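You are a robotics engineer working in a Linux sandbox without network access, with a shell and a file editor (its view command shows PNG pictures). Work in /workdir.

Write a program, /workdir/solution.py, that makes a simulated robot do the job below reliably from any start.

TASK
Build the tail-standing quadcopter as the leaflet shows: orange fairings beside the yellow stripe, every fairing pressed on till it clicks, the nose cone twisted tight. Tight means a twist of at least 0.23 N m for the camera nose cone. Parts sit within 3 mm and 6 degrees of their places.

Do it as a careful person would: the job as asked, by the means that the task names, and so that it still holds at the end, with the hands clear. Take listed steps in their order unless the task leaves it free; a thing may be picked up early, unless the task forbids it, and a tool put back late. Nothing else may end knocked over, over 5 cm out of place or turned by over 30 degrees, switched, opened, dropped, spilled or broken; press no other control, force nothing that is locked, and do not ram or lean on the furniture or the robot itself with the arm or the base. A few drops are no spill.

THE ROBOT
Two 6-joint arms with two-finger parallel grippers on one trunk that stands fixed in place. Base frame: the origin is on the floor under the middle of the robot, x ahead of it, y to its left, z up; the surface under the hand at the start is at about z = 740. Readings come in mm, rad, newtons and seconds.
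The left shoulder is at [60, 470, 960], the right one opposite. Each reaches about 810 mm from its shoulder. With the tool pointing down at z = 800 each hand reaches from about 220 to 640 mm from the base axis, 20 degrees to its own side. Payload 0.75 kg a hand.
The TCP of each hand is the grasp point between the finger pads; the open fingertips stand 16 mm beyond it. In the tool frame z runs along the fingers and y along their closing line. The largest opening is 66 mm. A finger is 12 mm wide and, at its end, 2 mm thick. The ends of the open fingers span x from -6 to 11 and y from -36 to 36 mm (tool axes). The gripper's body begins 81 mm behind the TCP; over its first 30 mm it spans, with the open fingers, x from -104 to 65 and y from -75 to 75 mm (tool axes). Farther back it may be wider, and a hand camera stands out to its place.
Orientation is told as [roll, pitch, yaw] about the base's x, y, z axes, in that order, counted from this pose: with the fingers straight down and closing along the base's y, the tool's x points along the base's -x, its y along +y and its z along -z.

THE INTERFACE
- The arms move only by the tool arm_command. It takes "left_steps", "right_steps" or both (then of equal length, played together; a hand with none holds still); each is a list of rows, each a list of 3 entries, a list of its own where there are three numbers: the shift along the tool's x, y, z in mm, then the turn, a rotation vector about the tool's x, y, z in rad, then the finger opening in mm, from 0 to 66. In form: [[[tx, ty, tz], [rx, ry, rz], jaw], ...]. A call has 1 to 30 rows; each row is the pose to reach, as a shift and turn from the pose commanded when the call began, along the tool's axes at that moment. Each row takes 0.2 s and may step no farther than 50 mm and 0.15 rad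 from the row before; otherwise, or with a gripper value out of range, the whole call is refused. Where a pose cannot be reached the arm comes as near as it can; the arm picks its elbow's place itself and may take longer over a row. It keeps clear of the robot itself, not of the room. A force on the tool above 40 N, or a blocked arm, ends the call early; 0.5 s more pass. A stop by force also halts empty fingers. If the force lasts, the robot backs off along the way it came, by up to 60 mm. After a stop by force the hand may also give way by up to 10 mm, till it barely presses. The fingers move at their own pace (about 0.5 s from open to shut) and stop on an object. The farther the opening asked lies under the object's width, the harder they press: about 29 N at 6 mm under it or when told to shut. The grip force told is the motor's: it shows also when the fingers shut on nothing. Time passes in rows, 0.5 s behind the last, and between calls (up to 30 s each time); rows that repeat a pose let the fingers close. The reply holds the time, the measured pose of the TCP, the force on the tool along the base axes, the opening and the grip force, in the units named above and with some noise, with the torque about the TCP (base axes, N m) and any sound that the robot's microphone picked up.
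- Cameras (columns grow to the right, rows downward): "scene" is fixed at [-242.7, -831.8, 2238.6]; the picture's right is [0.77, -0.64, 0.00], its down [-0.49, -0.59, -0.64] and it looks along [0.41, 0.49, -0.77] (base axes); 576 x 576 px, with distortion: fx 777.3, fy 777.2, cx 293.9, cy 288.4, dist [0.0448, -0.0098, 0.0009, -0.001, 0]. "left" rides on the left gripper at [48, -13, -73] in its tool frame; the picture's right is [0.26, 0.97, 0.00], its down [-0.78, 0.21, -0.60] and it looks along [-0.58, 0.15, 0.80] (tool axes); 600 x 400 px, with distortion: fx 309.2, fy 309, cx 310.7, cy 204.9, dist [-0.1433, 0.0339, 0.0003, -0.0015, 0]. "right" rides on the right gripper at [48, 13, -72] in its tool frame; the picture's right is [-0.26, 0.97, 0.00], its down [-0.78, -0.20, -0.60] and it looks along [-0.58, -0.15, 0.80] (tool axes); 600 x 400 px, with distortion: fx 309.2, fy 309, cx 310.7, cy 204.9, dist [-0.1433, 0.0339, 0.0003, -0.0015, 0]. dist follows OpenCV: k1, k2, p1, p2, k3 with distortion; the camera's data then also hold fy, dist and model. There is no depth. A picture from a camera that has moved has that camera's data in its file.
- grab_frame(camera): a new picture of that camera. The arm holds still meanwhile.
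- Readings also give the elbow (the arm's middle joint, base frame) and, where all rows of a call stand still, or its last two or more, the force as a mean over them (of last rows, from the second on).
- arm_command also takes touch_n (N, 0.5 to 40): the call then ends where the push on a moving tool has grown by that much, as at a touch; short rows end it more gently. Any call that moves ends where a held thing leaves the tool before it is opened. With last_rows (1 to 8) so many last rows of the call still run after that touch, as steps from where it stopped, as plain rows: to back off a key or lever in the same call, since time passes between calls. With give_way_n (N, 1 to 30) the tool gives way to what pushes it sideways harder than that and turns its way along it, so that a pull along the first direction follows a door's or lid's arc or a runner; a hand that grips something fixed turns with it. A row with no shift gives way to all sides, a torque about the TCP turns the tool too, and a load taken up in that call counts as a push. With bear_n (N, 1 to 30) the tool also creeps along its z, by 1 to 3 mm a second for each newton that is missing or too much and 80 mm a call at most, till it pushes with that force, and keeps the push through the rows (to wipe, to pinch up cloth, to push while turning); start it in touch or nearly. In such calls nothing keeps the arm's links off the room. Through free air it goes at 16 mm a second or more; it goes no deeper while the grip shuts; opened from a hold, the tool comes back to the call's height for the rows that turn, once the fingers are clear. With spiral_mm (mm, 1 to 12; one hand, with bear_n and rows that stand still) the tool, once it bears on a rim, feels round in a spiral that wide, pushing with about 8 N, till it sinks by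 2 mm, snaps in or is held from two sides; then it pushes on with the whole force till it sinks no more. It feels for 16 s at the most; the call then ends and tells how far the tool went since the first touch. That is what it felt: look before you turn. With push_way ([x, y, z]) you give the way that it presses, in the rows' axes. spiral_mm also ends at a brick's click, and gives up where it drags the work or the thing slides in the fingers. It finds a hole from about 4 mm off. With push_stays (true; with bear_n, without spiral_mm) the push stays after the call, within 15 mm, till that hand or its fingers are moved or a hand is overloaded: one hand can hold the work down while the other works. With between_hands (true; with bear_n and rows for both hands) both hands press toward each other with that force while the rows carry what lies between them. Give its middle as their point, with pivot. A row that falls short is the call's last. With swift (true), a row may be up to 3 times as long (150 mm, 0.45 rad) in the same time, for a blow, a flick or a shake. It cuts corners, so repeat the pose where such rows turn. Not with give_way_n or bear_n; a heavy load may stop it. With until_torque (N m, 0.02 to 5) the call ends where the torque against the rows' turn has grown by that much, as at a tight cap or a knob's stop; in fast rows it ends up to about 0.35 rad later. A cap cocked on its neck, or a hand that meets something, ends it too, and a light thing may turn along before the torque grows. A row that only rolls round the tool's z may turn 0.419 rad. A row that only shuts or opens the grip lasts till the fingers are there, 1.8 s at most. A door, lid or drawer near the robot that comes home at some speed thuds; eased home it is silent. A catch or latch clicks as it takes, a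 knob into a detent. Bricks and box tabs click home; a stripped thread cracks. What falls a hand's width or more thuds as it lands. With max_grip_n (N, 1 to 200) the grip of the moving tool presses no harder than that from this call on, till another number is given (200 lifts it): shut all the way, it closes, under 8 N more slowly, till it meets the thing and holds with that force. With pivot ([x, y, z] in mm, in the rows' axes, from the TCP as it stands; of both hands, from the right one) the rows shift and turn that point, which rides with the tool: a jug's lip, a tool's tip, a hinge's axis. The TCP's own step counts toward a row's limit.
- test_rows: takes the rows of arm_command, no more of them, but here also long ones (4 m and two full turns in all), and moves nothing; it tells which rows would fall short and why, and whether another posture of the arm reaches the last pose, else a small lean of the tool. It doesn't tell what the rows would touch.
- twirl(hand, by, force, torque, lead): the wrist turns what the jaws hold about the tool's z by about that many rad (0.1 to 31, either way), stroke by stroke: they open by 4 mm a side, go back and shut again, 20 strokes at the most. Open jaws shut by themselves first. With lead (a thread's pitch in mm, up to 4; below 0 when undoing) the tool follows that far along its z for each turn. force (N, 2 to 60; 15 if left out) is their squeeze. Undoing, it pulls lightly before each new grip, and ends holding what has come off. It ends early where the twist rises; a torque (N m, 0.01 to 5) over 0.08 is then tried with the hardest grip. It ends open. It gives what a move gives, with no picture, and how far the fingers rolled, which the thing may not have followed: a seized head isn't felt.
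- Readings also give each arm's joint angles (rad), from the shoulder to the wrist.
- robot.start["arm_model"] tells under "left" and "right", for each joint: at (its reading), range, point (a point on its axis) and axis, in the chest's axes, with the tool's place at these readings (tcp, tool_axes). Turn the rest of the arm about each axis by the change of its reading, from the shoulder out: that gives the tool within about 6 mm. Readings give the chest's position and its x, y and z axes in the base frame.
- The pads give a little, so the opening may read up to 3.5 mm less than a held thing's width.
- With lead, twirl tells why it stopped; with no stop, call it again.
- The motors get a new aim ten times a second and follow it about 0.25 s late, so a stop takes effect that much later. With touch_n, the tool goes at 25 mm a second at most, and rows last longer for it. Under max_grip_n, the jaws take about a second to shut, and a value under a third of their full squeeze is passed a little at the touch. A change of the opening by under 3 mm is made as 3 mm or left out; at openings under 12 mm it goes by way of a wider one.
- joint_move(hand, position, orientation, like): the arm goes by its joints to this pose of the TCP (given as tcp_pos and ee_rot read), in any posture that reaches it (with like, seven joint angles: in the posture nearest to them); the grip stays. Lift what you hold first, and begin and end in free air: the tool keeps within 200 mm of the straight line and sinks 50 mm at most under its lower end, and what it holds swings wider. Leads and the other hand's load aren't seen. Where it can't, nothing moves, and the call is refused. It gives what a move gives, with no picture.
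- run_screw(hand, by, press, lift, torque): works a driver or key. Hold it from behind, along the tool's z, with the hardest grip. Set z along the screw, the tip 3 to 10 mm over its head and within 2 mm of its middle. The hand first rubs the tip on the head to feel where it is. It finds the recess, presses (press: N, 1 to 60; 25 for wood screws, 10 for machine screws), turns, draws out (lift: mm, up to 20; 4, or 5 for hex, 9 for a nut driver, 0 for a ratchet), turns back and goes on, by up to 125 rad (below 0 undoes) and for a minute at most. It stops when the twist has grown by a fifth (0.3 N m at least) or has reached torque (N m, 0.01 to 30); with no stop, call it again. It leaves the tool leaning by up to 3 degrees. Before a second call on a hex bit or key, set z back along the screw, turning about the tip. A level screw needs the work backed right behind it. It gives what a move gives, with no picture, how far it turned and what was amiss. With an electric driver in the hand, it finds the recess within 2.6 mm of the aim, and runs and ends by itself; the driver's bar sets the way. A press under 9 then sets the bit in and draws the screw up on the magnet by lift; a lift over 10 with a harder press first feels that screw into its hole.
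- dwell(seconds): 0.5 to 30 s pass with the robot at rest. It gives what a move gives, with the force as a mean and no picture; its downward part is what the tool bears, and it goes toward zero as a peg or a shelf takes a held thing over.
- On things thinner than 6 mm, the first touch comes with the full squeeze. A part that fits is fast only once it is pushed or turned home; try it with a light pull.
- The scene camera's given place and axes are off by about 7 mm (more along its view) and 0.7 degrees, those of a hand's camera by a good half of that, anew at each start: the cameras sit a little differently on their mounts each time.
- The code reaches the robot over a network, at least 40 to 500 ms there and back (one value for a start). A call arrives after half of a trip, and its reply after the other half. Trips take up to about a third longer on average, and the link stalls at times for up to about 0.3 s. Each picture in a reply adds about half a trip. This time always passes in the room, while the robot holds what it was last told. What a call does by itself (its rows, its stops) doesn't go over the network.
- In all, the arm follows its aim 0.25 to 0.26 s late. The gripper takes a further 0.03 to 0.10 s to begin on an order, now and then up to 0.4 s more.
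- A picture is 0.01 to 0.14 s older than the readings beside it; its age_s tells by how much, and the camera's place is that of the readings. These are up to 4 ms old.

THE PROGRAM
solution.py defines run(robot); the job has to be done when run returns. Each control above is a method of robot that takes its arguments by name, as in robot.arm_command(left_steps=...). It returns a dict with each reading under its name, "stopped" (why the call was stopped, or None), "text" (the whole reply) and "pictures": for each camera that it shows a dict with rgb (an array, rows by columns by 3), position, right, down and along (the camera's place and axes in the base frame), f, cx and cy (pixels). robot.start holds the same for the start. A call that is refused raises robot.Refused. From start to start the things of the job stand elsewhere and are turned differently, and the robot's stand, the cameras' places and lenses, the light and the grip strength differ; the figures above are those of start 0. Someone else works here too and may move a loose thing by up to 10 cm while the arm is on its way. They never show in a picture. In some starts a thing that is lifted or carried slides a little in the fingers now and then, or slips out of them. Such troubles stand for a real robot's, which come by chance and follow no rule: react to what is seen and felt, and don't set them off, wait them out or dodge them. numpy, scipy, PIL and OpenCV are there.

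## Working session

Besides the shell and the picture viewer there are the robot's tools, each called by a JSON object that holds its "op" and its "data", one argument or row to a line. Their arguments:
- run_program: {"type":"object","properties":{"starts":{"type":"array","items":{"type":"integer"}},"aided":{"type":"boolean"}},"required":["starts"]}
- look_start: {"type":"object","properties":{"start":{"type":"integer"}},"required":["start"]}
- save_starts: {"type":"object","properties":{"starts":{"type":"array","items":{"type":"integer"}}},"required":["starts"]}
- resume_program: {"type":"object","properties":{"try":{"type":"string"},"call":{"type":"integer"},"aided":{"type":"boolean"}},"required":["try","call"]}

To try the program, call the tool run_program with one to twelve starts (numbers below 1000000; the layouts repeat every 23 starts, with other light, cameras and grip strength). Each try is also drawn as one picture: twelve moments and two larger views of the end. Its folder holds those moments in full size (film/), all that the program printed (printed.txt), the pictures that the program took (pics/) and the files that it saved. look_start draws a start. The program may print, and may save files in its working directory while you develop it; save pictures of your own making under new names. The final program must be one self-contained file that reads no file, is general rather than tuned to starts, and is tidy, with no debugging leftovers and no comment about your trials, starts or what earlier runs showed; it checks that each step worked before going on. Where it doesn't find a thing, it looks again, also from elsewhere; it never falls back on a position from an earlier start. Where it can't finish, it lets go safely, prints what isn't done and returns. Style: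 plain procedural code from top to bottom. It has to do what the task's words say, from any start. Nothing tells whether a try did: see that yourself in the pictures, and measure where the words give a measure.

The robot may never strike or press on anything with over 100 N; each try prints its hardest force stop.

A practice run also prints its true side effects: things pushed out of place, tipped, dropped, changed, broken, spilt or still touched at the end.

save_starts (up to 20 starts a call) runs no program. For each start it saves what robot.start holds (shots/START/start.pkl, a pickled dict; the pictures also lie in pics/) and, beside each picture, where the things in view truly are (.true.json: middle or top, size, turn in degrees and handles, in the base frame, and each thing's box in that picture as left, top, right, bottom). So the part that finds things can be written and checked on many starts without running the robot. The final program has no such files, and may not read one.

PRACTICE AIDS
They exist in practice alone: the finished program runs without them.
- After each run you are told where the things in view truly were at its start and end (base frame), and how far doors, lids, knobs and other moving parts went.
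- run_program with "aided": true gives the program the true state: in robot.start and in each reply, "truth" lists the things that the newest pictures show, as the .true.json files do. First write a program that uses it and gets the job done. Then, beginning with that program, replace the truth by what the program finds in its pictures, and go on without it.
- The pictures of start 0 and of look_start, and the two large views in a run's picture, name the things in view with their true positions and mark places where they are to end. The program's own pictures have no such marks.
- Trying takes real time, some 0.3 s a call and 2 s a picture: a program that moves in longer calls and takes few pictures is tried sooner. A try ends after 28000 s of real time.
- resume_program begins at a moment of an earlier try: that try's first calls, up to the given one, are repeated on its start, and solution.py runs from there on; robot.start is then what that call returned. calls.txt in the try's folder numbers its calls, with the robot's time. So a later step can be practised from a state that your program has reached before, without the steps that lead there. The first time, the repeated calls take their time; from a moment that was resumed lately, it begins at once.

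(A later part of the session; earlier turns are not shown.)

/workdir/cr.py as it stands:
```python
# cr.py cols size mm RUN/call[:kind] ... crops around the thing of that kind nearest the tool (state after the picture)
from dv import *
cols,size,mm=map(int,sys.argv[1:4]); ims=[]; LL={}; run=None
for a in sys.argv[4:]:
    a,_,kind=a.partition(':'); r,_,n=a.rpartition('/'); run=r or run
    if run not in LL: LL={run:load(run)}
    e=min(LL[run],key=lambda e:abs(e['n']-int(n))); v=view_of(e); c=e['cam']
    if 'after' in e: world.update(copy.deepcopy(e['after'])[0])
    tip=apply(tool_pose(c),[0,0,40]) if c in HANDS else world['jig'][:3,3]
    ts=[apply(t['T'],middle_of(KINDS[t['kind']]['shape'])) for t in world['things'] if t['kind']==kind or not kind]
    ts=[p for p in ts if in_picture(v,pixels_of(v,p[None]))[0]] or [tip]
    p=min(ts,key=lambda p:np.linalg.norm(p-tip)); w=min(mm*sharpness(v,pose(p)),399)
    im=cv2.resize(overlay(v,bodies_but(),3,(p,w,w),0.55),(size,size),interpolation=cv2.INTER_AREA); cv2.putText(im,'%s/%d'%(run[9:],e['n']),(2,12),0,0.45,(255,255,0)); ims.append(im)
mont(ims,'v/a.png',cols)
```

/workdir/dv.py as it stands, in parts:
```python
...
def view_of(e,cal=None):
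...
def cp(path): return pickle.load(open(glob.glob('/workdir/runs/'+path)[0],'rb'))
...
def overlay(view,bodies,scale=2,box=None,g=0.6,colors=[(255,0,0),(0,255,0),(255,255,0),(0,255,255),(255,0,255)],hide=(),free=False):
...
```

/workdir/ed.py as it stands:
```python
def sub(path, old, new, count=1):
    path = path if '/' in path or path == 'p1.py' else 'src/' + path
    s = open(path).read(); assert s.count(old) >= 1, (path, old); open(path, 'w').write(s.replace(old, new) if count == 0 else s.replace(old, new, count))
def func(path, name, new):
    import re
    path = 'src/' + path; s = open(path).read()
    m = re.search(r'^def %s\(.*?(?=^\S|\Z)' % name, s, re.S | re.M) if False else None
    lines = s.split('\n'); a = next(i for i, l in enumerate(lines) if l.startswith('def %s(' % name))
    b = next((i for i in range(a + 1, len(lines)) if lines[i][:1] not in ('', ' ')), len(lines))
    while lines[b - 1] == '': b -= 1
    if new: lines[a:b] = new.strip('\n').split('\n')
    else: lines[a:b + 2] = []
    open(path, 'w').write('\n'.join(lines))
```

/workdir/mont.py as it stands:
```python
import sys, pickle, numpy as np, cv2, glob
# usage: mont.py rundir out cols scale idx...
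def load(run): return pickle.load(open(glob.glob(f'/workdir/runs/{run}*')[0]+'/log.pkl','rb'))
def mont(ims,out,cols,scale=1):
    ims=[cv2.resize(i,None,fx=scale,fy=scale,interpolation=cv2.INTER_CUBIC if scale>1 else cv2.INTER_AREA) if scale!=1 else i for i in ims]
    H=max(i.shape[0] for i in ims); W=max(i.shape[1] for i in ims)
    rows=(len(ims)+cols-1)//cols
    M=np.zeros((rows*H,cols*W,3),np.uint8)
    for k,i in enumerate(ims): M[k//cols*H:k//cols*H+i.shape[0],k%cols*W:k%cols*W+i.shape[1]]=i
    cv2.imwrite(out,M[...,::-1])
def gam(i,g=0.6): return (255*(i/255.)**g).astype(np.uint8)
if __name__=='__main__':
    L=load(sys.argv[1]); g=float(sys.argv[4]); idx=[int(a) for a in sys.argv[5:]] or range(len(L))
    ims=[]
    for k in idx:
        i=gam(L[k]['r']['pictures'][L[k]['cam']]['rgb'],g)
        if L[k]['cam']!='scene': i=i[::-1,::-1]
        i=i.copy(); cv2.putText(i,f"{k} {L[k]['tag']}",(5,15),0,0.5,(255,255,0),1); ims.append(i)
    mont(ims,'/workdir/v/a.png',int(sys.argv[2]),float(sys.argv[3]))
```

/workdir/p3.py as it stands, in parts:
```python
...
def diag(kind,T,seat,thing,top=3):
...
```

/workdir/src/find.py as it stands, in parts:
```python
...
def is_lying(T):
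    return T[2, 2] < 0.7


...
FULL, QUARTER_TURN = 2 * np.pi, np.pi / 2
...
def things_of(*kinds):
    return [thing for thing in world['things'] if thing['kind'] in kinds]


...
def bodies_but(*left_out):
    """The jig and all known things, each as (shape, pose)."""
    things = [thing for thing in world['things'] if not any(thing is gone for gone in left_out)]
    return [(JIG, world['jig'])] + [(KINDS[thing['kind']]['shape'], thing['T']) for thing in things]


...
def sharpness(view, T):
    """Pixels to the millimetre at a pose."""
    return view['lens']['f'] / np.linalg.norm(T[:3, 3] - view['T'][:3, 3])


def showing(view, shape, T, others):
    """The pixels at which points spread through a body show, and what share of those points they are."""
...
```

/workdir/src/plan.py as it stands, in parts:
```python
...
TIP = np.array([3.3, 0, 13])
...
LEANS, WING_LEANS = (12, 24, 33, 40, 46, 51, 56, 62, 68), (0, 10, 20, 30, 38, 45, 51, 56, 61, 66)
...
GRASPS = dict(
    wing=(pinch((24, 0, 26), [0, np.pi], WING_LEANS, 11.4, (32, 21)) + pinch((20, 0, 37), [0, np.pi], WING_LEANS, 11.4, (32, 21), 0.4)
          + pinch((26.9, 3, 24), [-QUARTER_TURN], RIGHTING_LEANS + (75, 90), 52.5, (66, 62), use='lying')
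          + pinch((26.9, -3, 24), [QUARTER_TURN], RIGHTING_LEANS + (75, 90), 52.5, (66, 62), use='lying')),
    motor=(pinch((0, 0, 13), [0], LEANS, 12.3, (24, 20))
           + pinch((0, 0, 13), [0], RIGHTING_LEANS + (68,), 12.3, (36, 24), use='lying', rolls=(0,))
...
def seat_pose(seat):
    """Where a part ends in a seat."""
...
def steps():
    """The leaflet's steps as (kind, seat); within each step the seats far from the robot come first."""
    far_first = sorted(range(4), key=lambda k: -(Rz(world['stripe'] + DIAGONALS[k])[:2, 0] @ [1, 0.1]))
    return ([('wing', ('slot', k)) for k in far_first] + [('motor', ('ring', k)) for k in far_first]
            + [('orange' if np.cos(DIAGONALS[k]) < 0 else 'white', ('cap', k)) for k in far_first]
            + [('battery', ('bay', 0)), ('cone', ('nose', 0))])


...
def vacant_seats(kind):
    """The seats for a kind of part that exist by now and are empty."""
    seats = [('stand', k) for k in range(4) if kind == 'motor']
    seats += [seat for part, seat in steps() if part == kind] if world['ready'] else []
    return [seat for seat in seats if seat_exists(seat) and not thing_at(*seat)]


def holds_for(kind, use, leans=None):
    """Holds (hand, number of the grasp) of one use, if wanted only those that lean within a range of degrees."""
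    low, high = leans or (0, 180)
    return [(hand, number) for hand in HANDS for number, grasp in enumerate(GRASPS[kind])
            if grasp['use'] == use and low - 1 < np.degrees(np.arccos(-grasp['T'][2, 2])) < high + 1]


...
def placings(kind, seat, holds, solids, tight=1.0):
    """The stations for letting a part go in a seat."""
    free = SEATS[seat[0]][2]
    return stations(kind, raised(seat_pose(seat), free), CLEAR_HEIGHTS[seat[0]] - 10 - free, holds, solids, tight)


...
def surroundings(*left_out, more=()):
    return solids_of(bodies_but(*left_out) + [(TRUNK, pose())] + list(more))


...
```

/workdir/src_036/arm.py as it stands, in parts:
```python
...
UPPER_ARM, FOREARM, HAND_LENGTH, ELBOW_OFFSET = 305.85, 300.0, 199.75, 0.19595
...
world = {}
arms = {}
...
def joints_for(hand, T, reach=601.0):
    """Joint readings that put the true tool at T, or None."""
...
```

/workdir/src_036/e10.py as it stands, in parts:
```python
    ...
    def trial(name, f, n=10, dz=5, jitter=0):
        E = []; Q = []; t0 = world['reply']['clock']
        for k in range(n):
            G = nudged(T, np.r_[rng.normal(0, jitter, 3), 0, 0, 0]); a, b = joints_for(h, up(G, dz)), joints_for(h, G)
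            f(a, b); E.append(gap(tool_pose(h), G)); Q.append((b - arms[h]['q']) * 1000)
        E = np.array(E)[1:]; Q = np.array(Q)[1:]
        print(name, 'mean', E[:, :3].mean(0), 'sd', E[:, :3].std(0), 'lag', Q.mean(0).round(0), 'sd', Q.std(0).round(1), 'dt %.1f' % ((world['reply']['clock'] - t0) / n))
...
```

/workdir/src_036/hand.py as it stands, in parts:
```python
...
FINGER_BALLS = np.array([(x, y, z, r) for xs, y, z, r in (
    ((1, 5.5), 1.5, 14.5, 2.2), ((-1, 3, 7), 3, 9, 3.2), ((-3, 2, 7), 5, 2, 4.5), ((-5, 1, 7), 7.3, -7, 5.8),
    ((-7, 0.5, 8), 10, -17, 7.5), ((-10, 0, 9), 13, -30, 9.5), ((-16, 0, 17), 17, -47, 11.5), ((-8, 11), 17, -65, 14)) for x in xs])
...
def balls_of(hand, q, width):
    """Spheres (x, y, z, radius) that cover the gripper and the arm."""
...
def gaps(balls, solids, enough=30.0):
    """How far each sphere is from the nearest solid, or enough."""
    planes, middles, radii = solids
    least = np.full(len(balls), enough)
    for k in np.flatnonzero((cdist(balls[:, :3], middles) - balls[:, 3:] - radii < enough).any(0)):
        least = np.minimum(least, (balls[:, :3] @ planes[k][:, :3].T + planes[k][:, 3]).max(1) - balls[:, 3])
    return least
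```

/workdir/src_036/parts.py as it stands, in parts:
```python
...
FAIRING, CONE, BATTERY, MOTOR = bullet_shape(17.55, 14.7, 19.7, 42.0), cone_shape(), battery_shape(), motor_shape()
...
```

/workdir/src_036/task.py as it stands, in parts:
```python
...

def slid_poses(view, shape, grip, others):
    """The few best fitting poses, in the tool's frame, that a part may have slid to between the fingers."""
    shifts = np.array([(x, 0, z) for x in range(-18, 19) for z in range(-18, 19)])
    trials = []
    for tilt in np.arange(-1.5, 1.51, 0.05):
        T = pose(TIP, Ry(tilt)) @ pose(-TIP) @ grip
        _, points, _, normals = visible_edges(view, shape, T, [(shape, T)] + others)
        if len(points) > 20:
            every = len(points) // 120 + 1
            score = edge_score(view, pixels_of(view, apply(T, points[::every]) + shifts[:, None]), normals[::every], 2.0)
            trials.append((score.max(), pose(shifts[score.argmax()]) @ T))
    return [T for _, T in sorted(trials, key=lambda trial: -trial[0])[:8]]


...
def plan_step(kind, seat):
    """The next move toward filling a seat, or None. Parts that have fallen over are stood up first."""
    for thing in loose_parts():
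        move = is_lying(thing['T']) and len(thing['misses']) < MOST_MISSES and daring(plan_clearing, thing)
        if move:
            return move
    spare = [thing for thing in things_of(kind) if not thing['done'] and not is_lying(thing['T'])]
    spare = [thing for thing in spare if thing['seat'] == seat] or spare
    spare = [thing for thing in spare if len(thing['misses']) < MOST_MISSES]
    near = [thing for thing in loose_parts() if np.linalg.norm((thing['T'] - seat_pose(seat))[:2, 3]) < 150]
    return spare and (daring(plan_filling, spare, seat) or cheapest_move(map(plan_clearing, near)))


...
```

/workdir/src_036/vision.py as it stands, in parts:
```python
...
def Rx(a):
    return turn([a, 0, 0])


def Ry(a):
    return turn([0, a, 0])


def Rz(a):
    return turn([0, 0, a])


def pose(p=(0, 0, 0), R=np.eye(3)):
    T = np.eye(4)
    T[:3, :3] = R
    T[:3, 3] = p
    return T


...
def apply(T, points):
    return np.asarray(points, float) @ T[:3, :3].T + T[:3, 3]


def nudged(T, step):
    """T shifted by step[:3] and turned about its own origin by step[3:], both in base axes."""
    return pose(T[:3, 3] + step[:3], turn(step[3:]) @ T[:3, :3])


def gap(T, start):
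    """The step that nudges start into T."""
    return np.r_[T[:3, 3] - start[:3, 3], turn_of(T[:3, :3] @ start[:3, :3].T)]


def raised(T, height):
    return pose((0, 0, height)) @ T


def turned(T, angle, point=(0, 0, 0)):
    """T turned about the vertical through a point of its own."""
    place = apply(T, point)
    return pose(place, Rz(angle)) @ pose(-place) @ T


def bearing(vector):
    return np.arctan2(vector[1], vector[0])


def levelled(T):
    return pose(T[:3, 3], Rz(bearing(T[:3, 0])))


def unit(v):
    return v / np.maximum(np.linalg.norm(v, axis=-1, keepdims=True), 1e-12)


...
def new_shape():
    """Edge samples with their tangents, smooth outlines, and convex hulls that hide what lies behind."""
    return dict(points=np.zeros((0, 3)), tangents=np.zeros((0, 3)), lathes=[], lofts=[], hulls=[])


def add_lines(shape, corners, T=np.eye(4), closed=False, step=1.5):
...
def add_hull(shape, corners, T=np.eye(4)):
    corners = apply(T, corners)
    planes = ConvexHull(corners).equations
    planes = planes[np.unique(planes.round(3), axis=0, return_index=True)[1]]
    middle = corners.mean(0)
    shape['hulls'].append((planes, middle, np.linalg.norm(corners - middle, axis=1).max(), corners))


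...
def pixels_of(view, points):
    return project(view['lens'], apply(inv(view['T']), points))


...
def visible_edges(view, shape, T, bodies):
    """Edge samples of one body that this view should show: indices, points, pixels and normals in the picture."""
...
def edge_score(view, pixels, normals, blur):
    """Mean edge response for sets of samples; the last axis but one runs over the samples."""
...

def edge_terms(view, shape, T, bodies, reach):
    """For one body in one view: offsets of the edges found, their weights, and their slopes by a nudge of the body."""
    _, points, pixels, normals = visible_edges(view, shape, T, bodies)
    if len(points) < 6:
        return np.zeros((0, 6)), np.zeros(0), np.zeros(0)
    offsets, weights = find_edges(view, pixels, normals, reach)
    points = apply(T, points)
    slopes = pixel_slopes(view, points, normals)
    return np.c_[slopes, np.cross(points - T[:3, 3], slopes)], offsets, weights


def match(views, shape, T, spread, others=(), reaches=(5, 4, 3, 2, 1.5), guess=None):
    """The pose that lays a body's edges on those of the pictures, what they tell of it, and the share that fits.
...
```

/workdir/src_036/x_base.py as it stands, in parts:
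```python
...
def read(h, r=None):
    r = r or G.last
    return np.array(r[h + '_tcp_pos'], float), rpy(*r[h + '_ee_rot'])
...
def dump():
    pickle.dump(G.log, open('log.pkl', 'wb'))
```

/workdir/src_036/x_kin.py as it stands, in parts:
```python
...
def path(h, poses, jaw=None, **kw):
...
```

```bash
cd /workdir && cat > q11.py <<'EOF'
from dv import *
import glob
def first_motor_cp(run):
    ls=open(f'runs/{run}/notes.txt').read().split('\n')
    return [int(l.split()[0]) for l in ls if 'CP 10 open' in l][0]
for run in sorted(os.path.basename(p) for p in glob.glob('runs/036_*')):
    try: n,(w,a)=cp(f'{run}/cp_{first_motor_cp(run)}.pkl')
    except Exception as e: continue
    world.clear(); world.update(w); arms.update(a); world['slack']=0
    seat=('ring',0); out=[]
    for sl in (0,4):
        world['slack']=sl
        placing=placings('motor',seat,[h for h in holds_for('motor','standing') if h[0]=='right'],surroundings(),0.3); out.append({LEANS[h[1]]:round(float(c[0]),1) for h,c in placing.items()})
    print(run[9:],out,seat_pose(seat)[:3,3],arms['right']['errors'][6:9])
    if run[9:] in ('102','105','101'):
        world['slack']=0; S=surroundings()
        for k in range(3,9):
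            g=GRASPS['motor'][k]; row=[]
            for spin in np.arange(0,FULL,np.pi/24):
                tool=raised(seat_pose(seat),13)@pose(R=Rz(spin))@g['T']; wr=tool[:3,3]-HAND_LENGTH*tool[:3,2]-arms['right']['shoulder']-arms['right']['errors'][6:9]
                q=joints_for('right',tool,603.5)
                if q is not None:
                    b=balls_of('right',q,20); gp=gaps(b,S); nf=2*len(FINGER_BALLS)
                    row.append('%d:%.0f f%.1f p%.1f'%(np.degrees(spin),np.linalg.norm(wr),gp[:nf].min(),gp[nf:].min()))
            print('   ',LEANS[k],row)
EOF
python3 q11.py
```

```text
101 [{}, {}] [585.59  68.51 816.37] [-0.41  1.46  0.07]
    40 []
    46 ['0:602 f0.9 p-16.8']
    51 ['0:589 f-2.9 p-19.9', '7:591 f-4.7 p-19.9', '14:597 f-7.9 p-19.9', '344:595 f-7.2 p-19.9', '352:590 f-4.7 p-19.9']
    56 ['0:577 f-4.9 p-25.4', '7:580 f-10.6 p-24.5', '14:586 f-10.6 p-19.8', '22:596 f-12.3 p-14.9', '337:592 f-12.0 p-14.9', '344:584 f-10.6 p-20.9', '352:579 f-10.6 p-24.5']
    62 ['7:568 f-16.0 p-25.2', '14:575 f-16.0 p-25.2', '22:586 f-16.0 p-17.0', '337:582 f-16.0 p-16.8', '344:573 f-16.0 p-25.2', '352:567 f-14.8 p-25.2']
    68 ['7:560 f-19.7 p-30.5', '14:567 f-19.7 p-24.5', '22:579 f-19.7 p-18.6', '330:589 f-19.7 p-18.6', '337:575 f-19.7 p-18.6', '344:564 f-19.7 p-26.4', '352:558 f-19.7 p-30.2']
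102 [{}, {}] [590.25  64.14 818.47] [ 2.66 -0.42  0.32]
    40 []
    46 ['0:601 f1.1 p-16.6']
    51 ['0:588 f-2.5 p-19.6', '7:590 f-4.5 p-19.6', '14:595 f-7.6 p-19.6', '344:596 f-7.2 p-19.6', '352:590 f-4.5 p-19.6']
    56 ['0:577 f-4.5 p-25.6', '7:578 f-10.4 p-24.7', '14:584 f-10.4 p-20.1', '22:593 f-12.2 p-14.7', '337:594 f-11.9 p-14.7', '344:585 f-10.4 p-20.8', '352:579 f-10.4 p-24.7']
    62 ['7:567 f-16.1 p-25.0', '14:573 f-16.2 p-25.0', '22:583 f-16.2 p-16.3', '337:584 f-16.2 p-16.4', '344:574 f-16.2 p-25.0', '352:567 f-15.0 p-25.0']
    68 ['7:558 f-19.5 p-30.7', '14:564 f-19.5 p-24.9', '22:575 f-19.5 p-18.4', '29:589 f-19.5 p-18.3', '337:577 f-19.5 p-18.4', '344:566 f-19.5 p-26.1', '352:559 f-19.5 p-30.5']
104 [{}, {}] [592.97  71.22 817.51] [-0.78 -0.32  0.81]
105 [{}, {}] [588.2   57.96 818.6 ] [0.02 0.82 0.13]
    40 []
    46 ['0:596 f1.7 p-16.0', '7:598 f-0.1 p-16.0', '352:598 f0.9 p-16.0']
    51 ['0:583 f-3.0 p-19.0', '7:585 f-3.8 p-19.0', '14:590 f-8.0 p-19.0', '22:599 f-10.5 p-11.8', '337:599 f-10.3 p-12.9', '344:590 f-7.4 p-19.0', '352:585 f-3.8 p-19.0']
    56 ['0:572 f-5.0 p-25.2', '7:574 f-9.7 p-24.3', '14:579 f-10.2 p-19.5', '22:589 f-12.7 p-14.1', '337:589 f-12.3 p-14.1', '344:579 f-9.7 p-20.6', '352:574 f-9.7 p-24.2']
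    62 ['7:562 f-16.6 p-24.3', '14:568 f-16.9 p-24.3', '22:579 f-16.9 p-15.3', '29:592 f-16.9 p-16.1', '330:592 f-16.9 p-15.8', '337:579 f-16.9 p-16.6', '344:569 f-16.9 p-24.3', '352:562 f-15.0 p-24.3']
    68 ['7:553 f-18.9 p-30.3', '14:560 f-18.9 p-24.4', '22:571 f-18.9 p-17.8', '29:586 f-18.9 p-17.8', '330:586 f-18.9 p-17.8', '337:571 f-18.9 p-17.8', '344:560 f-18.9 p-26.1', '352:553 f-18.9 p-30.0']
106 [{}, {}] [594.46  65.82 817.3 ] [-1.75 -1.21 -0.08]
107 [{}, {}] [592.43  65.85 818.57] [-0.04 -1.31 -0.4 ]
108 [{}, {}] [584.3   60.88 818.01] [0.3  2.38 0.16]
109 [{33: 2.6, 46: 2.5}, {33: 0.8, 40: 1.3, 46: 0.6, 51: 0.5, 56: 2.0, 62: 2.0, 68: 3.7}] [585.46 -31.98 817.58] [-0.91 -0.62 -0.58]
110 [{}, {}] [586.64  60.03 817.19] [1.73 2.68 0.11]
113 [{}, {}] [594.32  65.79 817.38] [-0.67 -0.03 -0.46]
118 [{33: 2.8, 46: 2.6}, {33: 0.9, 40: 1.3, 46: 0.8, 51: 0.5, 56: 2.3, 62: 2.1, 68: 3.7}] [593.57 -39.96 817.08] [-1.12 -1.4  -0.86]
```

```bash
cd /workdir && grep -h 'MOVE motor' runs/036_start10[4678]/notes.txt | cut -c1-100 | head -20; for d in src_026 src_034; do grep -A4 'def stopovers' $d/plan.py; done; cat p1.py
```

```text
252 MOVE motor left (ring,0) 1.36 56.00 [382.9 -206.7 779.0]
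283 MOVE motor right (ring,3) 0.86 33.00 [472.9 -341.1 779.0]
313 MOVE motor right (ring,1) 0.90 33.00 [444.2 -296.7 778.2]
351 MOVE motor right (ring,2) 0.03 12.00 [413.8 -251.6 778.3]
272 MOVE motor left (ring,0) 0.38 40.00 [355.3 -179.5 778.4]
302 MOVE motor right (ring,3) 0.99 33.00 [370.1 -231.4 778.2]
323 MOVE motor right (ring,3) 0.98 33.00 [372.5 -232.1 778.6]
348 MOVE motor right (ring,1) 1.06 33.00 [387.1 -283.2 777.9]
387 MOVE motor right (ring,2) 0.03 12.00 [402.4 -336.2 778.2]
414 MOVE motor left (ring,0) 0.39 40.00 [340.0 -189.6 778.4]
445 MOVE motor right (ring,3) 0.92 40.00 [440.0 -318.9 778.3]
476 MOVE motor right (ring,1) 0.95 33.00 [406.7 -276.0 778.3]
499 MOVE motor right (ring,2) 0.03 12.00 [373.9 -232.9 778.9]
252 MOVE motor left (ring,0) 0.34 40.00 [426.3 -112.1 778.2]
280 MOVE motor right (ring,3) 0.53 33.00 [441.3 -164.4 778.1]
318 MOVE motor right (ring,1) 0.57 40.00 [456.2 -216.6 777.6]
344 MOVE motor right (ring,2) 0.03 12.00 [471.6 -268.9 777.5]
def stopovers(kind, rest, solids):
    """Free seats in which a part may wait, upright or in another rest, each with a cost for nearness to other things."""
    if kind == 'motor' and rest is None:
        return [(seat, 0.0) for seat in vacant_seats(kind)]
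    period = KINDS[kind]['period'] if rest is None else FULL
def stopovers(kind, rest, solids):
    """Free seats in which a part may wait, upright or in another rest, each with a cost for nearness to other things."""
    if kind == 'motor' and rest is None:
        return [(seat, 0.0) for seat in vacant_seats(kind) if seat[0] == 'stand']
    period = KINDS[kind]['period'] if rest is None else FULL
from tr import *
NM={'wing':'wing','camera nose cone':'cone','blue battery':'battery','white fairing':'white','orange fairing':'orange','motor stand':'stand','wing motor':'motor'}
use(load('020_start24')[0]); world.update(ready=True,stripe=0.0,slack=0.0)
for h in HANDS: arms[h]['errors'][:]=0; arms[h]['errors'][6]=-float(os.environ.get('B',0))
LEAF={0:(682,56,-2),2:(764,35,3),4:(689,181,11),6:(680,215,-9),8:(660,130,11),9:(739,98,9),11:(691,130,17),13:(744,263,-6),15:(688,98,-1),16:(660,181,-4),18:(647,80,1),19:(690,48,14),22:(739,230,12),1:(714,100,16),3:(705,-46,3),5:(717,168,-4),7:(715,92,6),10:(687,197,2),12:(655,120,5),14:(703,69,15),17:(682,64,15),20:(766,169,3),21:(711,227,-13)}
def layout(n):
    world['things']=[]; M=[]
    for x in truth_of(n):
        if x['name']=='striped fuselage': world['jig']=world['fuselage']=true_pose(x)
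        elif x['name']=='wing motor': M.append(true_pose(x)[:3,3])
        elif x['name'] in NM: add_thing(NM[x['name']],true_pose(x))
    if not things_of('stand'):
        add_thing('stand',pose(np.mean(M,0)-[0,0,38],Rz(bearing(M[0]-M[-1]))) if len(M)>1 else pose((400,-240,740),Rz(1.5)))
    for k in range(4): add_thing('motor',seat_pose(('stand',k)),('stand',k))
    if n in LEAF: add_thing('leaflet',pose((*LEAF[n][:2],740),Rz(D(LEAF[n][2]))))
def show(m): return '%s%.0f:%.1f'%(m['hand'][0],np.degrees(np.arccos(-m['grasp']['T'][2,2])),m['cost'])+('S%.1f'%world['slack'] if world['slack'] else '')
def fake(m):
    t=m['thing']
    if m['seat'] is None:
        t['T']=pose(0.75*(t['T']@m['grasp']['T'])[:3,:3]@m['grasp']['sweep'])@t['T']; return
    t['T']=seat_pose(m['seat']); t['seat']=None if m['seat'][0]=='table' else m['seat']; t['done']=True if t['seat'] else False
if __name__=='__main__':
  for n in map(int,sys.argv[1:]):
    layout(n); out=[]; t0=time.time()
    for k in range(6):
        world['slack']=0; t=shut_in_part()
        if t is None: break
        m=daring(plan_clearing,t)
        if m is None: out.append('STUCK '+t['kind']); break
        out.append('[%s: %s %s %s]'%(t['kind'],m['thing']['kind'],show(m),fmt(m['seat'][1]) if m['seat'] else 'NUDGE'+fmt((m['thing']['T']@m['grasp']['T'])[:3,:3]@m['grasp']['sweep']))); fake(m)
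    for kind,seat in steps():
        s=''
        for k in range(4):
            if thing_at(*seat): break
            m=plan_step(kind,seat)
            if not m:
                s+='FAIL' if missing(kind)==0 else 'none'; T=[t for t in things_of(kind) if not t['done']]
                t=T[0] if T else add_thing(kind,pose()); t.update(seat=seat,T=seat_pose(seat),done=True); break
            s+=show(m)+' '; fake(m)
        c=[float(x.split(':')[1].split('S')[0]) for x in s.split() if ':' in x]
        if 'FAIL' in s or 'S' in s or 'none' in s or len(c)>2 or len(c)>1 and kind not in('wing','white') or c and max(c)>(4.6 if len(c)>1 else 2.8) or os.environ.get('V'): out.append(kind[0]+str(seat[1])+' '+s.strip())
    print(n,'%.0fs'%(time.time()-t0),'|'.join(out),flush=True)
```

```bash
cd /workdir && cat > edit5.py <<'EOF'
from ed import *
sub('plan.py', "for seat in vacant_seats(kind) if seat[0] == 'stand']", "for seat in vacant_seats(kind)]")
sub('task.py', """    spare = [thing for thing in things_of(kind) if not thing['done'] and not is_lying(thing['T'])]
""", """    filled_seats = [earlier for _, earlier in steps()[:steps().index((kind, seat))]]
    spare = [thing for thing in things_of(kind) if thing['seat'] not in filled_seats and not is_lying(thing['T'])]
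""")
EOF
python3 edit5.py; ./nt.sh 036_start113 | sed -n '/567 MOVE/,$p' | head -5; grep -e 'battery' runs/036_start113/notes.txt | tail -32 | cut -c1-120; python3 cr.py 4 330 130 036_start113/569:battery 573:battery 577:battery 579:battery 583:battery 587:battery 591:battery 595:battery
```

```text
567 MOVE battery right (table,295,120,60,z1.0) 10.45 62.00 [699.9 -73.6 739.6]
569 reconsidered battery [5.0 4.5 -1.8 -0.00 -0.00 0.06]
569 replan battery [4.9 2.1 -0.8 -0.00 -0.00 -0.09] inf
571 CP 2 open 1262.30
571 MOVE battery right (table,295,120,60,z1.0) 14.50 56.00 [704.8 -71.5 738.8]
5 found scene battery [706.3 -75.3 739.7] [-0.00 -0.00 1.0] 1.12 0.70
25 recheck battery [-3.6 -3.5 0.3 -0.23] 0.45 0.60 0.70 1.00
50 recheck battery [2.1 1.2 0.01 0.11] 0.32 0.59 0.68 1.00
337 recheck battery [1.4 1.2 -0.13 0.19] 0.30 0.66 0.67 1.00
539 recheck battery [0.5 2.8 -0.5 -0.12] 0.27 0.79 0.72 1.00
567 MOVE battery right (table,295,120,60,z1.0) 10.45 62.00 [699.9 -73.6 739.6]
569 recheck battery [-0.11 -2.4 1.0 -0.15] 0.79 0.44 0.68 1.00
569 reconsidered battery [5.0 4.5 -1.8 -0.00 -0.00 0.06]
569 replan battery [4.9 2.1 -0.8 -0.00 -0.00 -0.09] inf
571 MOVE battery right (table,295,120,60,z1.0) 14.50 56.00 [704.8 -71.5 738.8]
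573 recheck battery [-7.4 -6.3 2.3 -0.16] 0.87 0.50 0.68 1.00
573 replan battery [-7.4 -6.3 2.3 0.00 0.00 -0.16] inf
575 MOVE battery right (table,295,120,30,z1.0) 4.63 56.00 [697.4 -77.7 741.1]
577 recheck battery [1.0 -0.4 -0.5 -0.02] 0.87 0.52 0.77 1.00
579 recheck battery [0.4 1.2 0.11 0.01] 1.12 0.56 0.70 0.99
579 reconsidered battery [-0.6 2.1 -0.4 -0.00 0.00 0.3]
579 replan battery [0.9 2.9 -0.8 -0.00 0.00 0.25] inf
581 MOVE battery right (table,295,120,60,z1.0) 11.39 56.00 [698.3 -74.8 740.4]
583 recheck battery [-1.8 -3.1 1.5 -0.19] 0.87 0.54 0.69 1.00
583 replan battery [-1.8 -3.1 1.5 0.00 -0.00 -0.19] inf
585 MOVE battery right (table,295,120,30,z1.0) 5.78 62.00 [696.5 -77.9 741.8]
587 recheck battery [3.2 3.7 -1.9 0.13] 0.79 0.63 0.68 1.00
587 replan battery [3.2 3.7 -1.9 -0.00 0.00 0.13] inf
589 MOVE battery right (table,295,120,60,z1.0) 14.97 56.00 [699.7 -74.3 739.9]
591 recheck battery [-2.8 -3.5 1.0 -0.18] 0.87 0.51 0.68 1.00
591 replan battery [-2.8 -3.5 1.0 0.00 -0.00 -0.18] inf
593 MOVE battery right (table,295,120,30,z1.0) 7.57 68.00 [696.9 -77.8 740.9]
595 recheck battery [3.1 3.1 -0.3 0.15] 0.73 0.50 0.67 1.00
595 reconsidered battery [8.6 5.6 -1.4 0.00 -0.00 -0.17]
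595 replan battery [11.6 8.8 -1.7 -0.00 -0.00 -0.02] inf
```

View /workdir/v/a.png

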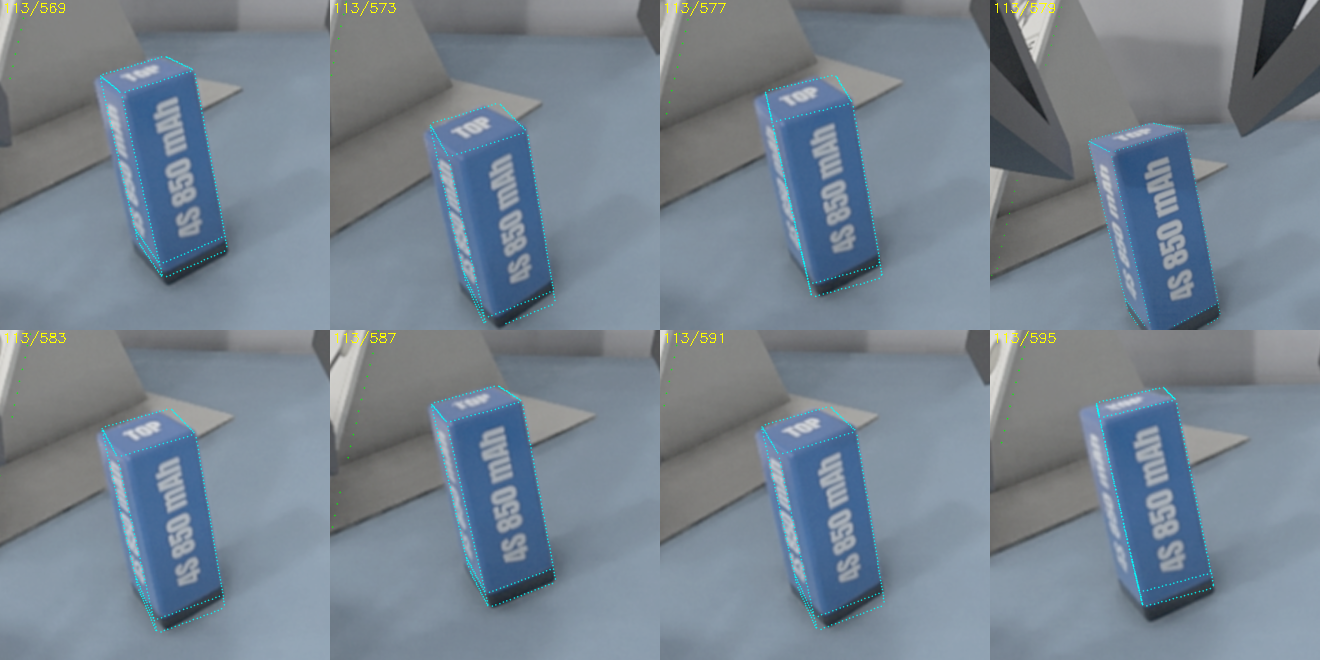

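```bash
cd /workdir && cat > q12.py <<'EOF'
from dv import *
keep=[]; ims=[]
for run in ('036_start113','036_start106','036_start110','036_start118','036_start101','036_start108'):
    L=load(run); k=0
    for e in L:
        if e['cam']=='scene' or 'after' not in e: continue
        ts=[t for t in e['after'][0]['things'] if t['kind']=='battery' and t['seat'] is None]
        if not ts: continue
        v=view_of(e); world.update(copy.deepcopy(e['after'])[0]); t=things_of('battery')[0]; o=bodies_but(t)
        if sharpness(v,t['T'])>1.2 and showing(v,BATTERY,t['T'],o)[1]>0.9:
            keep.append((run,e['n'],{k:v[k] for k in ('rgb','tone','lens','T','free','camera')},t['T'],world['jig'][2,3]))
            p=apply(t['T'],[0,0,37]); w=min(100*sharpness(v,pose(p)),399)
            if k<2 and sharpness(v,t['T'])>1.7: ims.append(cv2.resize(overlay(v,[],3,(p,w,w),0.55),(400,400),interpolation=cv2.INTER_AREA)); k+=1
pickle.dump(keep,open('/tmp/bat.pkl','wb')); print([(r[9:],n) for r,n,*_ in keep]); mont(ims[:6],'v/a.png',3)
EOF
python3 q12.py
```

```text
[('113', 354), ('113', 569), ('113', 573), ('113', 577), ('113', 579), ('113', 583), ('113', 587), ('113', 591), ('113', 595), ('106', 581), ('106', 583), ('110', 490), ('110', 492), ('118', 413), ('118', 420), ('118', 438), ('118', 440), ('118', 540), ('118', 542), ('101', 820), ('101', 822), ('108', 301), ('108', 306), ('108', 308), ('108', 310), ('108', 312), ('108', 492), ('108', 551), ('108', 553)]
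```

View /workdir/v/a.png

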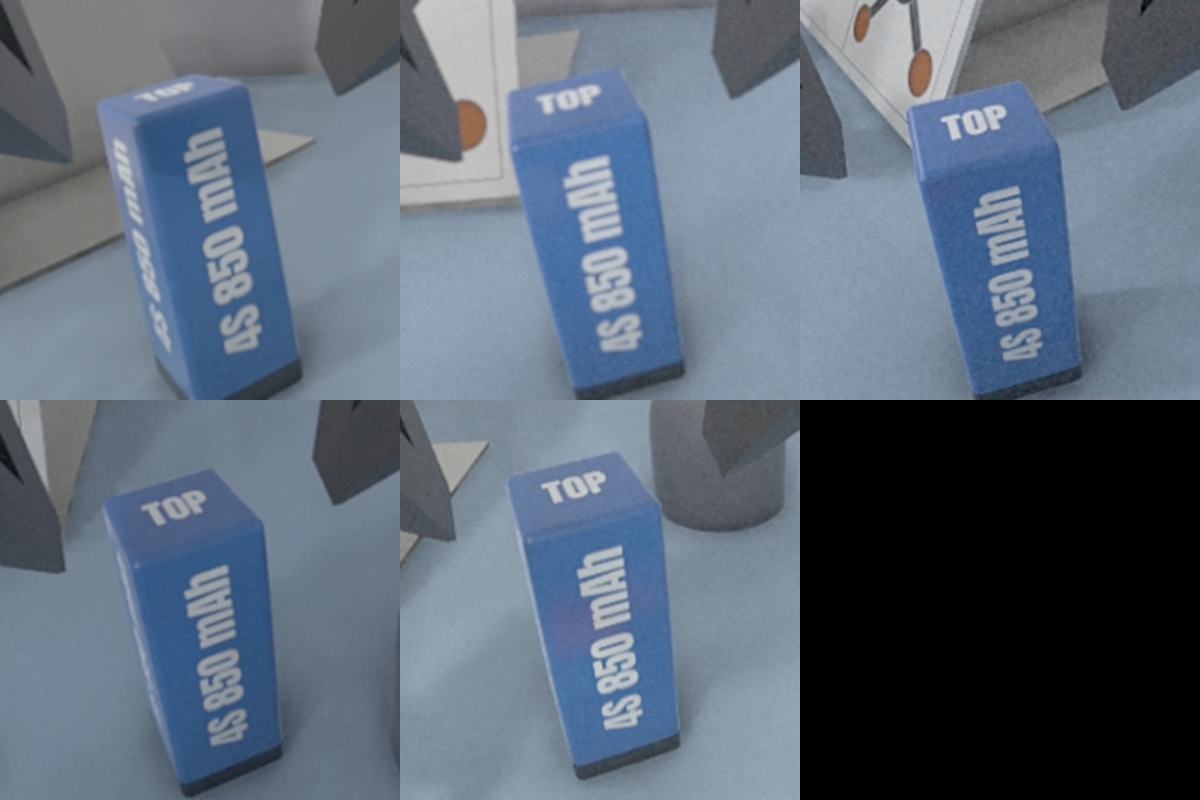

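```bash
cd /workdir && cat > edit6.py <<'EOF'
from ed import *
func('vision.py','add_lathe','''def add_outline(shape, profile, T=np.eye(4), step=1.5):
    """The outline of a convex surface of revolution about z; profile lists (radius, z) from the bottom up."""
    rows = []
    for a, b in zip(np.array(profile, float), np.array(profile[1:], float)):
        n = max(1, int(np.linalg.norm(b - a) / step + 0.137))
        normal = unit(np.array([b[1] - a[1], a[0] - b[0]]))
        rows += [np.r_[a + (k + 0.5) / n * (b - a), normal] for k in range(n)]
    shape['lathes'].append((np.array(rows), T))


def add_lathe(shape, profile, T=np.eye(4)):
    """A convex body of revolution."""
    add_outline(shape, profile, T)
    coarse = np.array(profile)[np.unique(np.linspace(0, len(profile) - 1, 6).round().astype(int))]
    a = np.arange(16) * np.pi / 8
    add_hull(shape, np.vstack([np.c_[r * np.cos(a), r * np.sin(a), z + 0 * a] for r, z in coarse]), T)
''')
EOF
python3 edit6.py; cat > q13.py <<'EOF'
from dv import *
def bat(w=13.9,h=74.0,r=1.5,band=6.2,fw=13.8):
    shape=new_shape(); a=w-r; c=w-0.3*r
    for k in range(4):
        T=pose(R=Rz(k*np.pi/2))
        add_outline(shape,[(r,1),(r,h-r)],T@pose((a,a,0)))
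        add_outline(shape,[(r,-a),(r,a)],T@pose((a,0,h-r),Rx(np.pi/2)))
        add_lines(shape,[(w,-a,band),(w,a,band)],T); add_lines(shape,[(fw,-a,0),(fw,a,0)],T)
    add_hull(shape,list(itertools.product((-c,c),(-c,c),(0,h-0.3*r))))
    return shape
keep=pickle.load(open('/tmp/bat.pkl','rb'))
def fit(shape,v,T,sh=4,sp=0.1,R=(9,6,4,2.5,1.5)): return match([v],shape,T,np.diag([sh,sh,0.7,.002,.002,sp])**2,(),R)
if __name__=='__main__':
  S=bat(); rng=np.random.default_rng(0); best=[]
  for run,n,v,T,z in keep:
    T=levelled(T); T[2,3]=z
    fs=[fit(S,v,nudged(T,np.r_[rng.normal(0,3,2),0,0,0,rng.normal(0,.15)]*(k>0))) for k in range(12)]
    f=max(fs,key=evidence); best.append(f['T']); o=fit(BATTERY,v,f['T'],1,.03,(3,2,1.5))
    print(run[9:],n,f['T'][:3,3]-[0,0,z],'%.1f'%np.degrees(bearing(f['T'][:3,0])),'sh %.2f first %.2f conv %d old %.2f'%(f['share'],fs[0]['share'],sum(np.abs(gap(g['T'],f['T'])[:2]).max()<1 for g in fs),o['share']))
  p=dict(w=13.9,h=74.0,r=1.5,band=6.2,fw=13.8)
  def sc(p):
    S=bat(**p); return np.mean([fit(S,v,T,1,.03,(2.5,1.5))['share'] for (_,_,v,_,_),T in zip(keep,best)])
  for it in range(2):
    for k,st in (('w',.2),('h',.3),('r',.5),('band',.3),('fw',.3)):
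        r={p[k]+d*st:sc(dict(p,**{k:p[k]+d*st})) for d in (-2,-1,0,1,2) if p[k]+d*st>0.1}; p[k]=max(r,key=r.get); print(k,{round(a,2):round(float(b),3) for a,b in r.items()})
EOF
python3 q13.py
```

```text
113 354 [700.57 -74.53  -1.8 ] -24.1 sh 0.52 first 0.51 conv 5 old 0.53
113 569 [700.08 -74.73  -0.27] -22.9 sh 0.80 first 0.57 conv 2 old 0.85
113 573 [693.88 -79.22   1.17] -31.5 sh 0.56 first 0.51 conv 1 old 0.53
113 577 [697.57 -77.31   0.62] -32.9 sh 0.57 first 0.52 conv 6 old 0.53
113 579 [698.95 -74.42  -0.33] -22.9 sh 0.77 first 0.60 conv 2 old 0.75
113 583 [697.44 -77.21   0.84] -34.6 sh 0.57 first 0.57 conv 6 old 0.52
113 587 [700.73 -73.19  -1.32] -26.6 sh 0.72 first 0.72 conv 2 old 0.64
113 591 [702.12 -76.03  -0.47] -46.3 sh 0.53 first 0.52 conv 6 old 0.52
113 595 [711.27 -68.6   -1.25] -47.2 sh 0.68 first 0.57 conv 1 old 0.68
106 581 [ 708.14 -184.25   -2.63] 29.8 sh 0.77 first 0.75 conv 6 old 0.83
106 583 [ 706.71 -183.86   -0.89] 34.1 sh 0.66 first 0.70 conv 7 old 0.66
110 490 [ 646.92 -209.98   -2.01] -16.8 sh 0.82 first 0.81 conv 6 old 0.86
110 492 [ 646.59 -210.46   -1.5 ] -15.9 sh 0.74 first 0.74 conv 8 old 0.78
118 413 [ 675.66 -307.02   -0.9 ] -22.4 sh 0.79 first 0.79 conv 5 old 0.72
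118 420 [ 676.36 -306.52   -0.92] -23.7 sh 0.84 first 0.83 conv 11 old 0.75
118 438 [ 677.7  -310.87   -0.75] -26.4 sh 0.67 first 0.50 conv 1 old 0.74
118 440 [ 676.84 -311.19   -0.12] -27.4 sh 0.67 first 0.53 conv 3 old 0.66
118 540 [ 677.   -311.45   -1.57] -25.4 sh 0.88 first 0.88 conv 10 old 0.90
118 542 [ 676.3  -310.71    0.03] -24.6 sh 0.81 first 0.80 conv 10 old 0.80
101 820 [ 685.58 -171.13    0.44] 20.3 sh 0.56 first 0.54 conv 10 old 0.54
101 822 [ 687.37 -170.61   -1.47] 26.2 sh 0.73 first 0.60 conv 1 old 0.74
108 301 [ 638.13 -137.16   -1.42] 20.1 sh 0.55 first 0.42 conv 3 old 0.54
108 306 [ 638.35 -137.08   -1.41] 20.1 sh 0.52 first 0.42 conv 5 old 0.55
108 308 [ 638.81 -137.52   -1.44] 19.5 sh 0.55 first 0.51 conv 2 old 0.54
108 310 [ 638.46 -137.72   -1.65] 19.9 sh 0.54 first 0.53 conv 2 old 0.51
108 312 [ 637.   -136.02   -1.37] 3.3 sh 0.44 first 0.43 conv 7 old 0.50
108 492 [ 636.44 -133.25   -0.67] 20.3 sh 0.68 first 0.56 conv 2 old 0.72
108 551 [ 638.41 -136.33   -2.76] 16.7 sh 0.80 first 0.80 conv 7 old 0.89
108 553 [ 637.96 -136.45   -1.89] 17.1 sh 0.80 first 0.79 conv 12 old 0.86
w {13.5: 0.613, 13.7: 0.67, 13.9: 0.678, 14.1: 0.627, 14.3: 0.549}
h {73.4: 0.655, 73.7: 0.668, 74.0: 0.678, 74.3: 0.682, 74.6: 0.681}
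r {0.5: 0.613, 1.0: 0.664, 1.5: 0.682, 2.0: 0.677, 2.5: 0.669}
band {5.6: 0.679, 5.9: 0.683, 6.2: 0.682, 6.5: 0.677, 6.8: 0.661}
fw {13.2: 0.643, 13.5: 0.676, 13.8: 0.683, 14.1: 0.68, 14.4: 0.658}
w {13.5: 0.609, 13.7: 0.666, 13.9: 0.683, 14.1: 0.648, 14.3: 0.549}
h {73.7: 0.674, 74.0: 0.683, 74.3: 0.683, 74.6: 0.68, 74.9: 0.672}
r {0.5: 0.614, 1.0: 0.662, 1.5: 0.683, 2.0: 0.678, 2.5: 0.669}
band {5.3: 0.673, 5.6: 0.681, 5.9: 0.683, 6.2: 0.678, 6.5: 0.669}
fw {13.2: 0.635, 13.5: 0.676, 13.8: 0.683, 14.1: 0.679, 14.4: 0.655}
```

```bash
cd /workdir && cp src_036/vision.py src/vision.py && cat > edit7.py <<'EOF'
from ed import *
sub('vision.py','''def edge_terms(''','''def scan(view, shape, poses, shifts, others):
    """The few poses, each moved by the best of the shifts, that lay a body's edges best on those of the picture."""
    trials = []
    for T in poses:
        _, points, _, normals = visible_edges(view, shape, T, [(shape, T)] + others)
        if len(points) > 20:
            every = len(points) // 120 + 1
            score = edge_score(view, pixels_of(view, apply(T, points[::every]) + shifts[:, None]), normals[::every], 2.0)
            trials.append((score.max(), pose(shifts[score.argmax()]) @ T))
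    return [T for _, T in sorted(trials, key=lambda trial: -trial[0])[:8]]


def edge_terms(''')
func('task.py','slid_poses','''def slid_poses(view, shape, grip, others):
    """The few best fitting poses, in the tool's frame, that a part may have slid to between the fingers."""
    poses = [pose(TIP, Ry(tilt)) @ pose(-TIP) @ grip for tilt in np.arange(-1.5, 1.51, 0.05)]
    return scan(view, shape, poses, np.array([(x, 0, z) for x in range(-18, 19) for z in range(-18, 19)]), others)
''')
EOF
python3 edit7.py; cat > q14.py <<'EOF'
from dv import *
keep=pickle.load(open('/tmp/bat.pkl','rb'))
def fit(v,T,sh=4,sp=0.1,R=(9,6,4,2.5,1.5)): return match([v],BATTERY,T,np.diag([sh,sh,0.7,.002,.002,sp])**2,(),R)
for run,n,v,T,z in keep:
    T=levelled(T); T[2,3]=z; t0=time.time(); f0=fit(v,T)
    shifts=np.array(list(itertools.product(range(-12,13),range(-12,13),(-1.5,0,1.5))))
    fs=[fit(v,S,1.5,.04,(4,3,2,1.5)) for S in scan(v,BATTERY,[turned(T,a) for a in np.arange(-.5,.51,.05)],shifts,[])]
    f=max(fs,key=evidence)
    print(run[9:],n,f['T'][:3,3]-[0,0,z],'%.1f'%np.degrees(bearing(f['T'][:3,0])),'sh %.2f first %.2f conv %d %.1fs'%(f['share'],f0['share'],sum(np.abs(gap(g['T'],f['T'])[:2]).max()<1 for g in fs),time.time()-t0), gap(f['T'],f0['T'])[[0,1,2,5]])
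EOF
python3 q14.py
```

```text
113 354 [701.22 -74.1   -2.88] -23.1 sh 0.51 first 0.54 conv 6 0.4s [ 0.84  0.33 -0.92  0.01]
113 569 [699.28 -75.35   0.34] -24.6 sh 0.85 first 0.45 conv 6 0.4s [-0.27  0.89 -0.12  0.15]
113 573 [699.89 -74.51  -1.85] -24.7 sh 0.77 first 0.50 conv 6 0.4s [ 2.55  3.3  -2.32  0.24]
113 577 [699.19 -74.44  -1.11] -23.9 sh 0.79 first 0.52 conv 4 0.4s [ 0.73  3.76 -1.54  0.27]
113 579 [698.34 -74.81   0.13] -24.4 sh 0.75 first 0.75 conv 3 0.4s [ 0.    0.    0.01 -0.  ]
113 583 [699.23 -74.26  -1.01] -24.2 sh 0.81 first 0.53 conv 6 0.4s [ 2.79  3.74 -2.61  0.2 ]
113 587 [698.62 -74.55  -0.05] -23.9 sh 0.76 first 0.62 conv 4 0.4s [-1.46 -0.67  0.62  0.06]
113 591 [699.43 -74.47  -1.36] -24.5 sh 0.78 first 0.51 conv 6 0.4s [ 2.56  3.34 -2.06  0.23]
113 595 [698.71 -74.94   0.89] -24.3 sh 0.81 first 0.59 conv 5 0.4s [-7.44 -5.11  1.76  0.16]
106 581 [ 707.24 -183.89   -2.05] 33.3 sh 0.70 first 0.85 conv 6 0.4s [-0.61  0.54  0.42  0.06]
106 583 [ 706.06 -183.99   -0.7 ] 34.1 sh 0.65 first 0.71 conv 2 0.4s [-1.16  0.62  0.43  0.1 ]
110 490 [ 646.62 -210.07   -2.06] -16.8 sh 0.88 first 0.87 conv 6 0.4s [-0.23  0.07 -0.03  0.02]
110 492 [ 646.28 -210.74   -1.41] -15.9 sh 0.79 first 0.84 conv 5 0.4s [-0.31  0.02  0.05  0.03]
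118 413 [ 676.36 -308.7    -0.48] -26.7 sh 0.73 first 0.72 conv 1 0.4s [ 0.79 -0.89 -0.04 -0.07]
118 420 [ 676.48 -306.72   -1.86] -23.8 sh 0.78 first 0.72 conv 4 0.4s [ 0.48  1.18 -1.62 -0.  ]
118 438 [ 677.94 -310.96   -1.17] -25.8 sh 0.75 first 0.51 conv 6 0.4s [ 2.77 -0.97 -1.34 -0.26]
118 440 [ 676.24 -311.45    0.15] -25.8 sh 0.67 first 0.48 conv 6 0.4s [ 2.01 -0.98 -0.7  -0.22]
118 540 [ 676.42 -311.38   -0.85] -25.5 sh 0.91 first 0.91 conv 7 0.4s [-0.02  0.01  0.04 -0.  ]
118 542 [ 676.17 -310.38   -0.06] -24.6 sh 0.80 first 0.89 conv 6 0.4s [-0.02  0.58  0.26  0.03]
101 820 [ 687.54 -170.23   -2.04] 26.8 sh 0.65 first 0.56 conv 3 0.4s [ 3.08  0.94 -2.76  0.12]
101 822 [ 686.99 -170.51   -1.34] 25.6 sh 0.75 first 0.74 conv 5 0.4s [ 0.05  0.02 -0.06 -0.  ]
108 301 [ 638.27 -136.98   -1.72] 19.0 sh 0.55 first 0.50 conv 7 0.4s [ 0.62 -0.92 -0.97  0.33]
108 306 [ 638.64 -137.08   -1.93] 20.1 sh 0.56 first 0.54 conv 7 0.4s [ 0.13 -0.14 -0.2   0.02]
108 308 [ 634.13 -135.62    0.21] 34.3 sh 0.55 first 0.52 conv 2 0.4s [-3.38  0.36  0.32  0.59]
108 310 [ 638.35 -137.44   -1.64] 19.1 sh 0.53 first 0.53 conv 6 0.4s [ 1.11 -1.23 -1.37  0.32]
108 312 [ 638.45 -137.36   -1.91] 19.7 sh 0.56 first 0.50 conv 5 0.4s [ 0.9  -1.2  -0.85  0.34]
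108 492 [ 636.4  -133.08   -0.86] 17.3 sh 0.74 first 0.72 conv 5 0.4s [ 0.09  0.57 -0.3   0.  ]
108 551 [ 637.4  -135.5    -2.31] 19.6 sh 0.89 first 0.85 conv 7 0.4s [-0.44  0.76  0.24  0.05]
108 553 [ 637.59 -136.33   -1.79] 17.1 sh 0.84 first 0.84 conv 5 0.4s [ 0.07  0.02 -0.09  0.  ]
```

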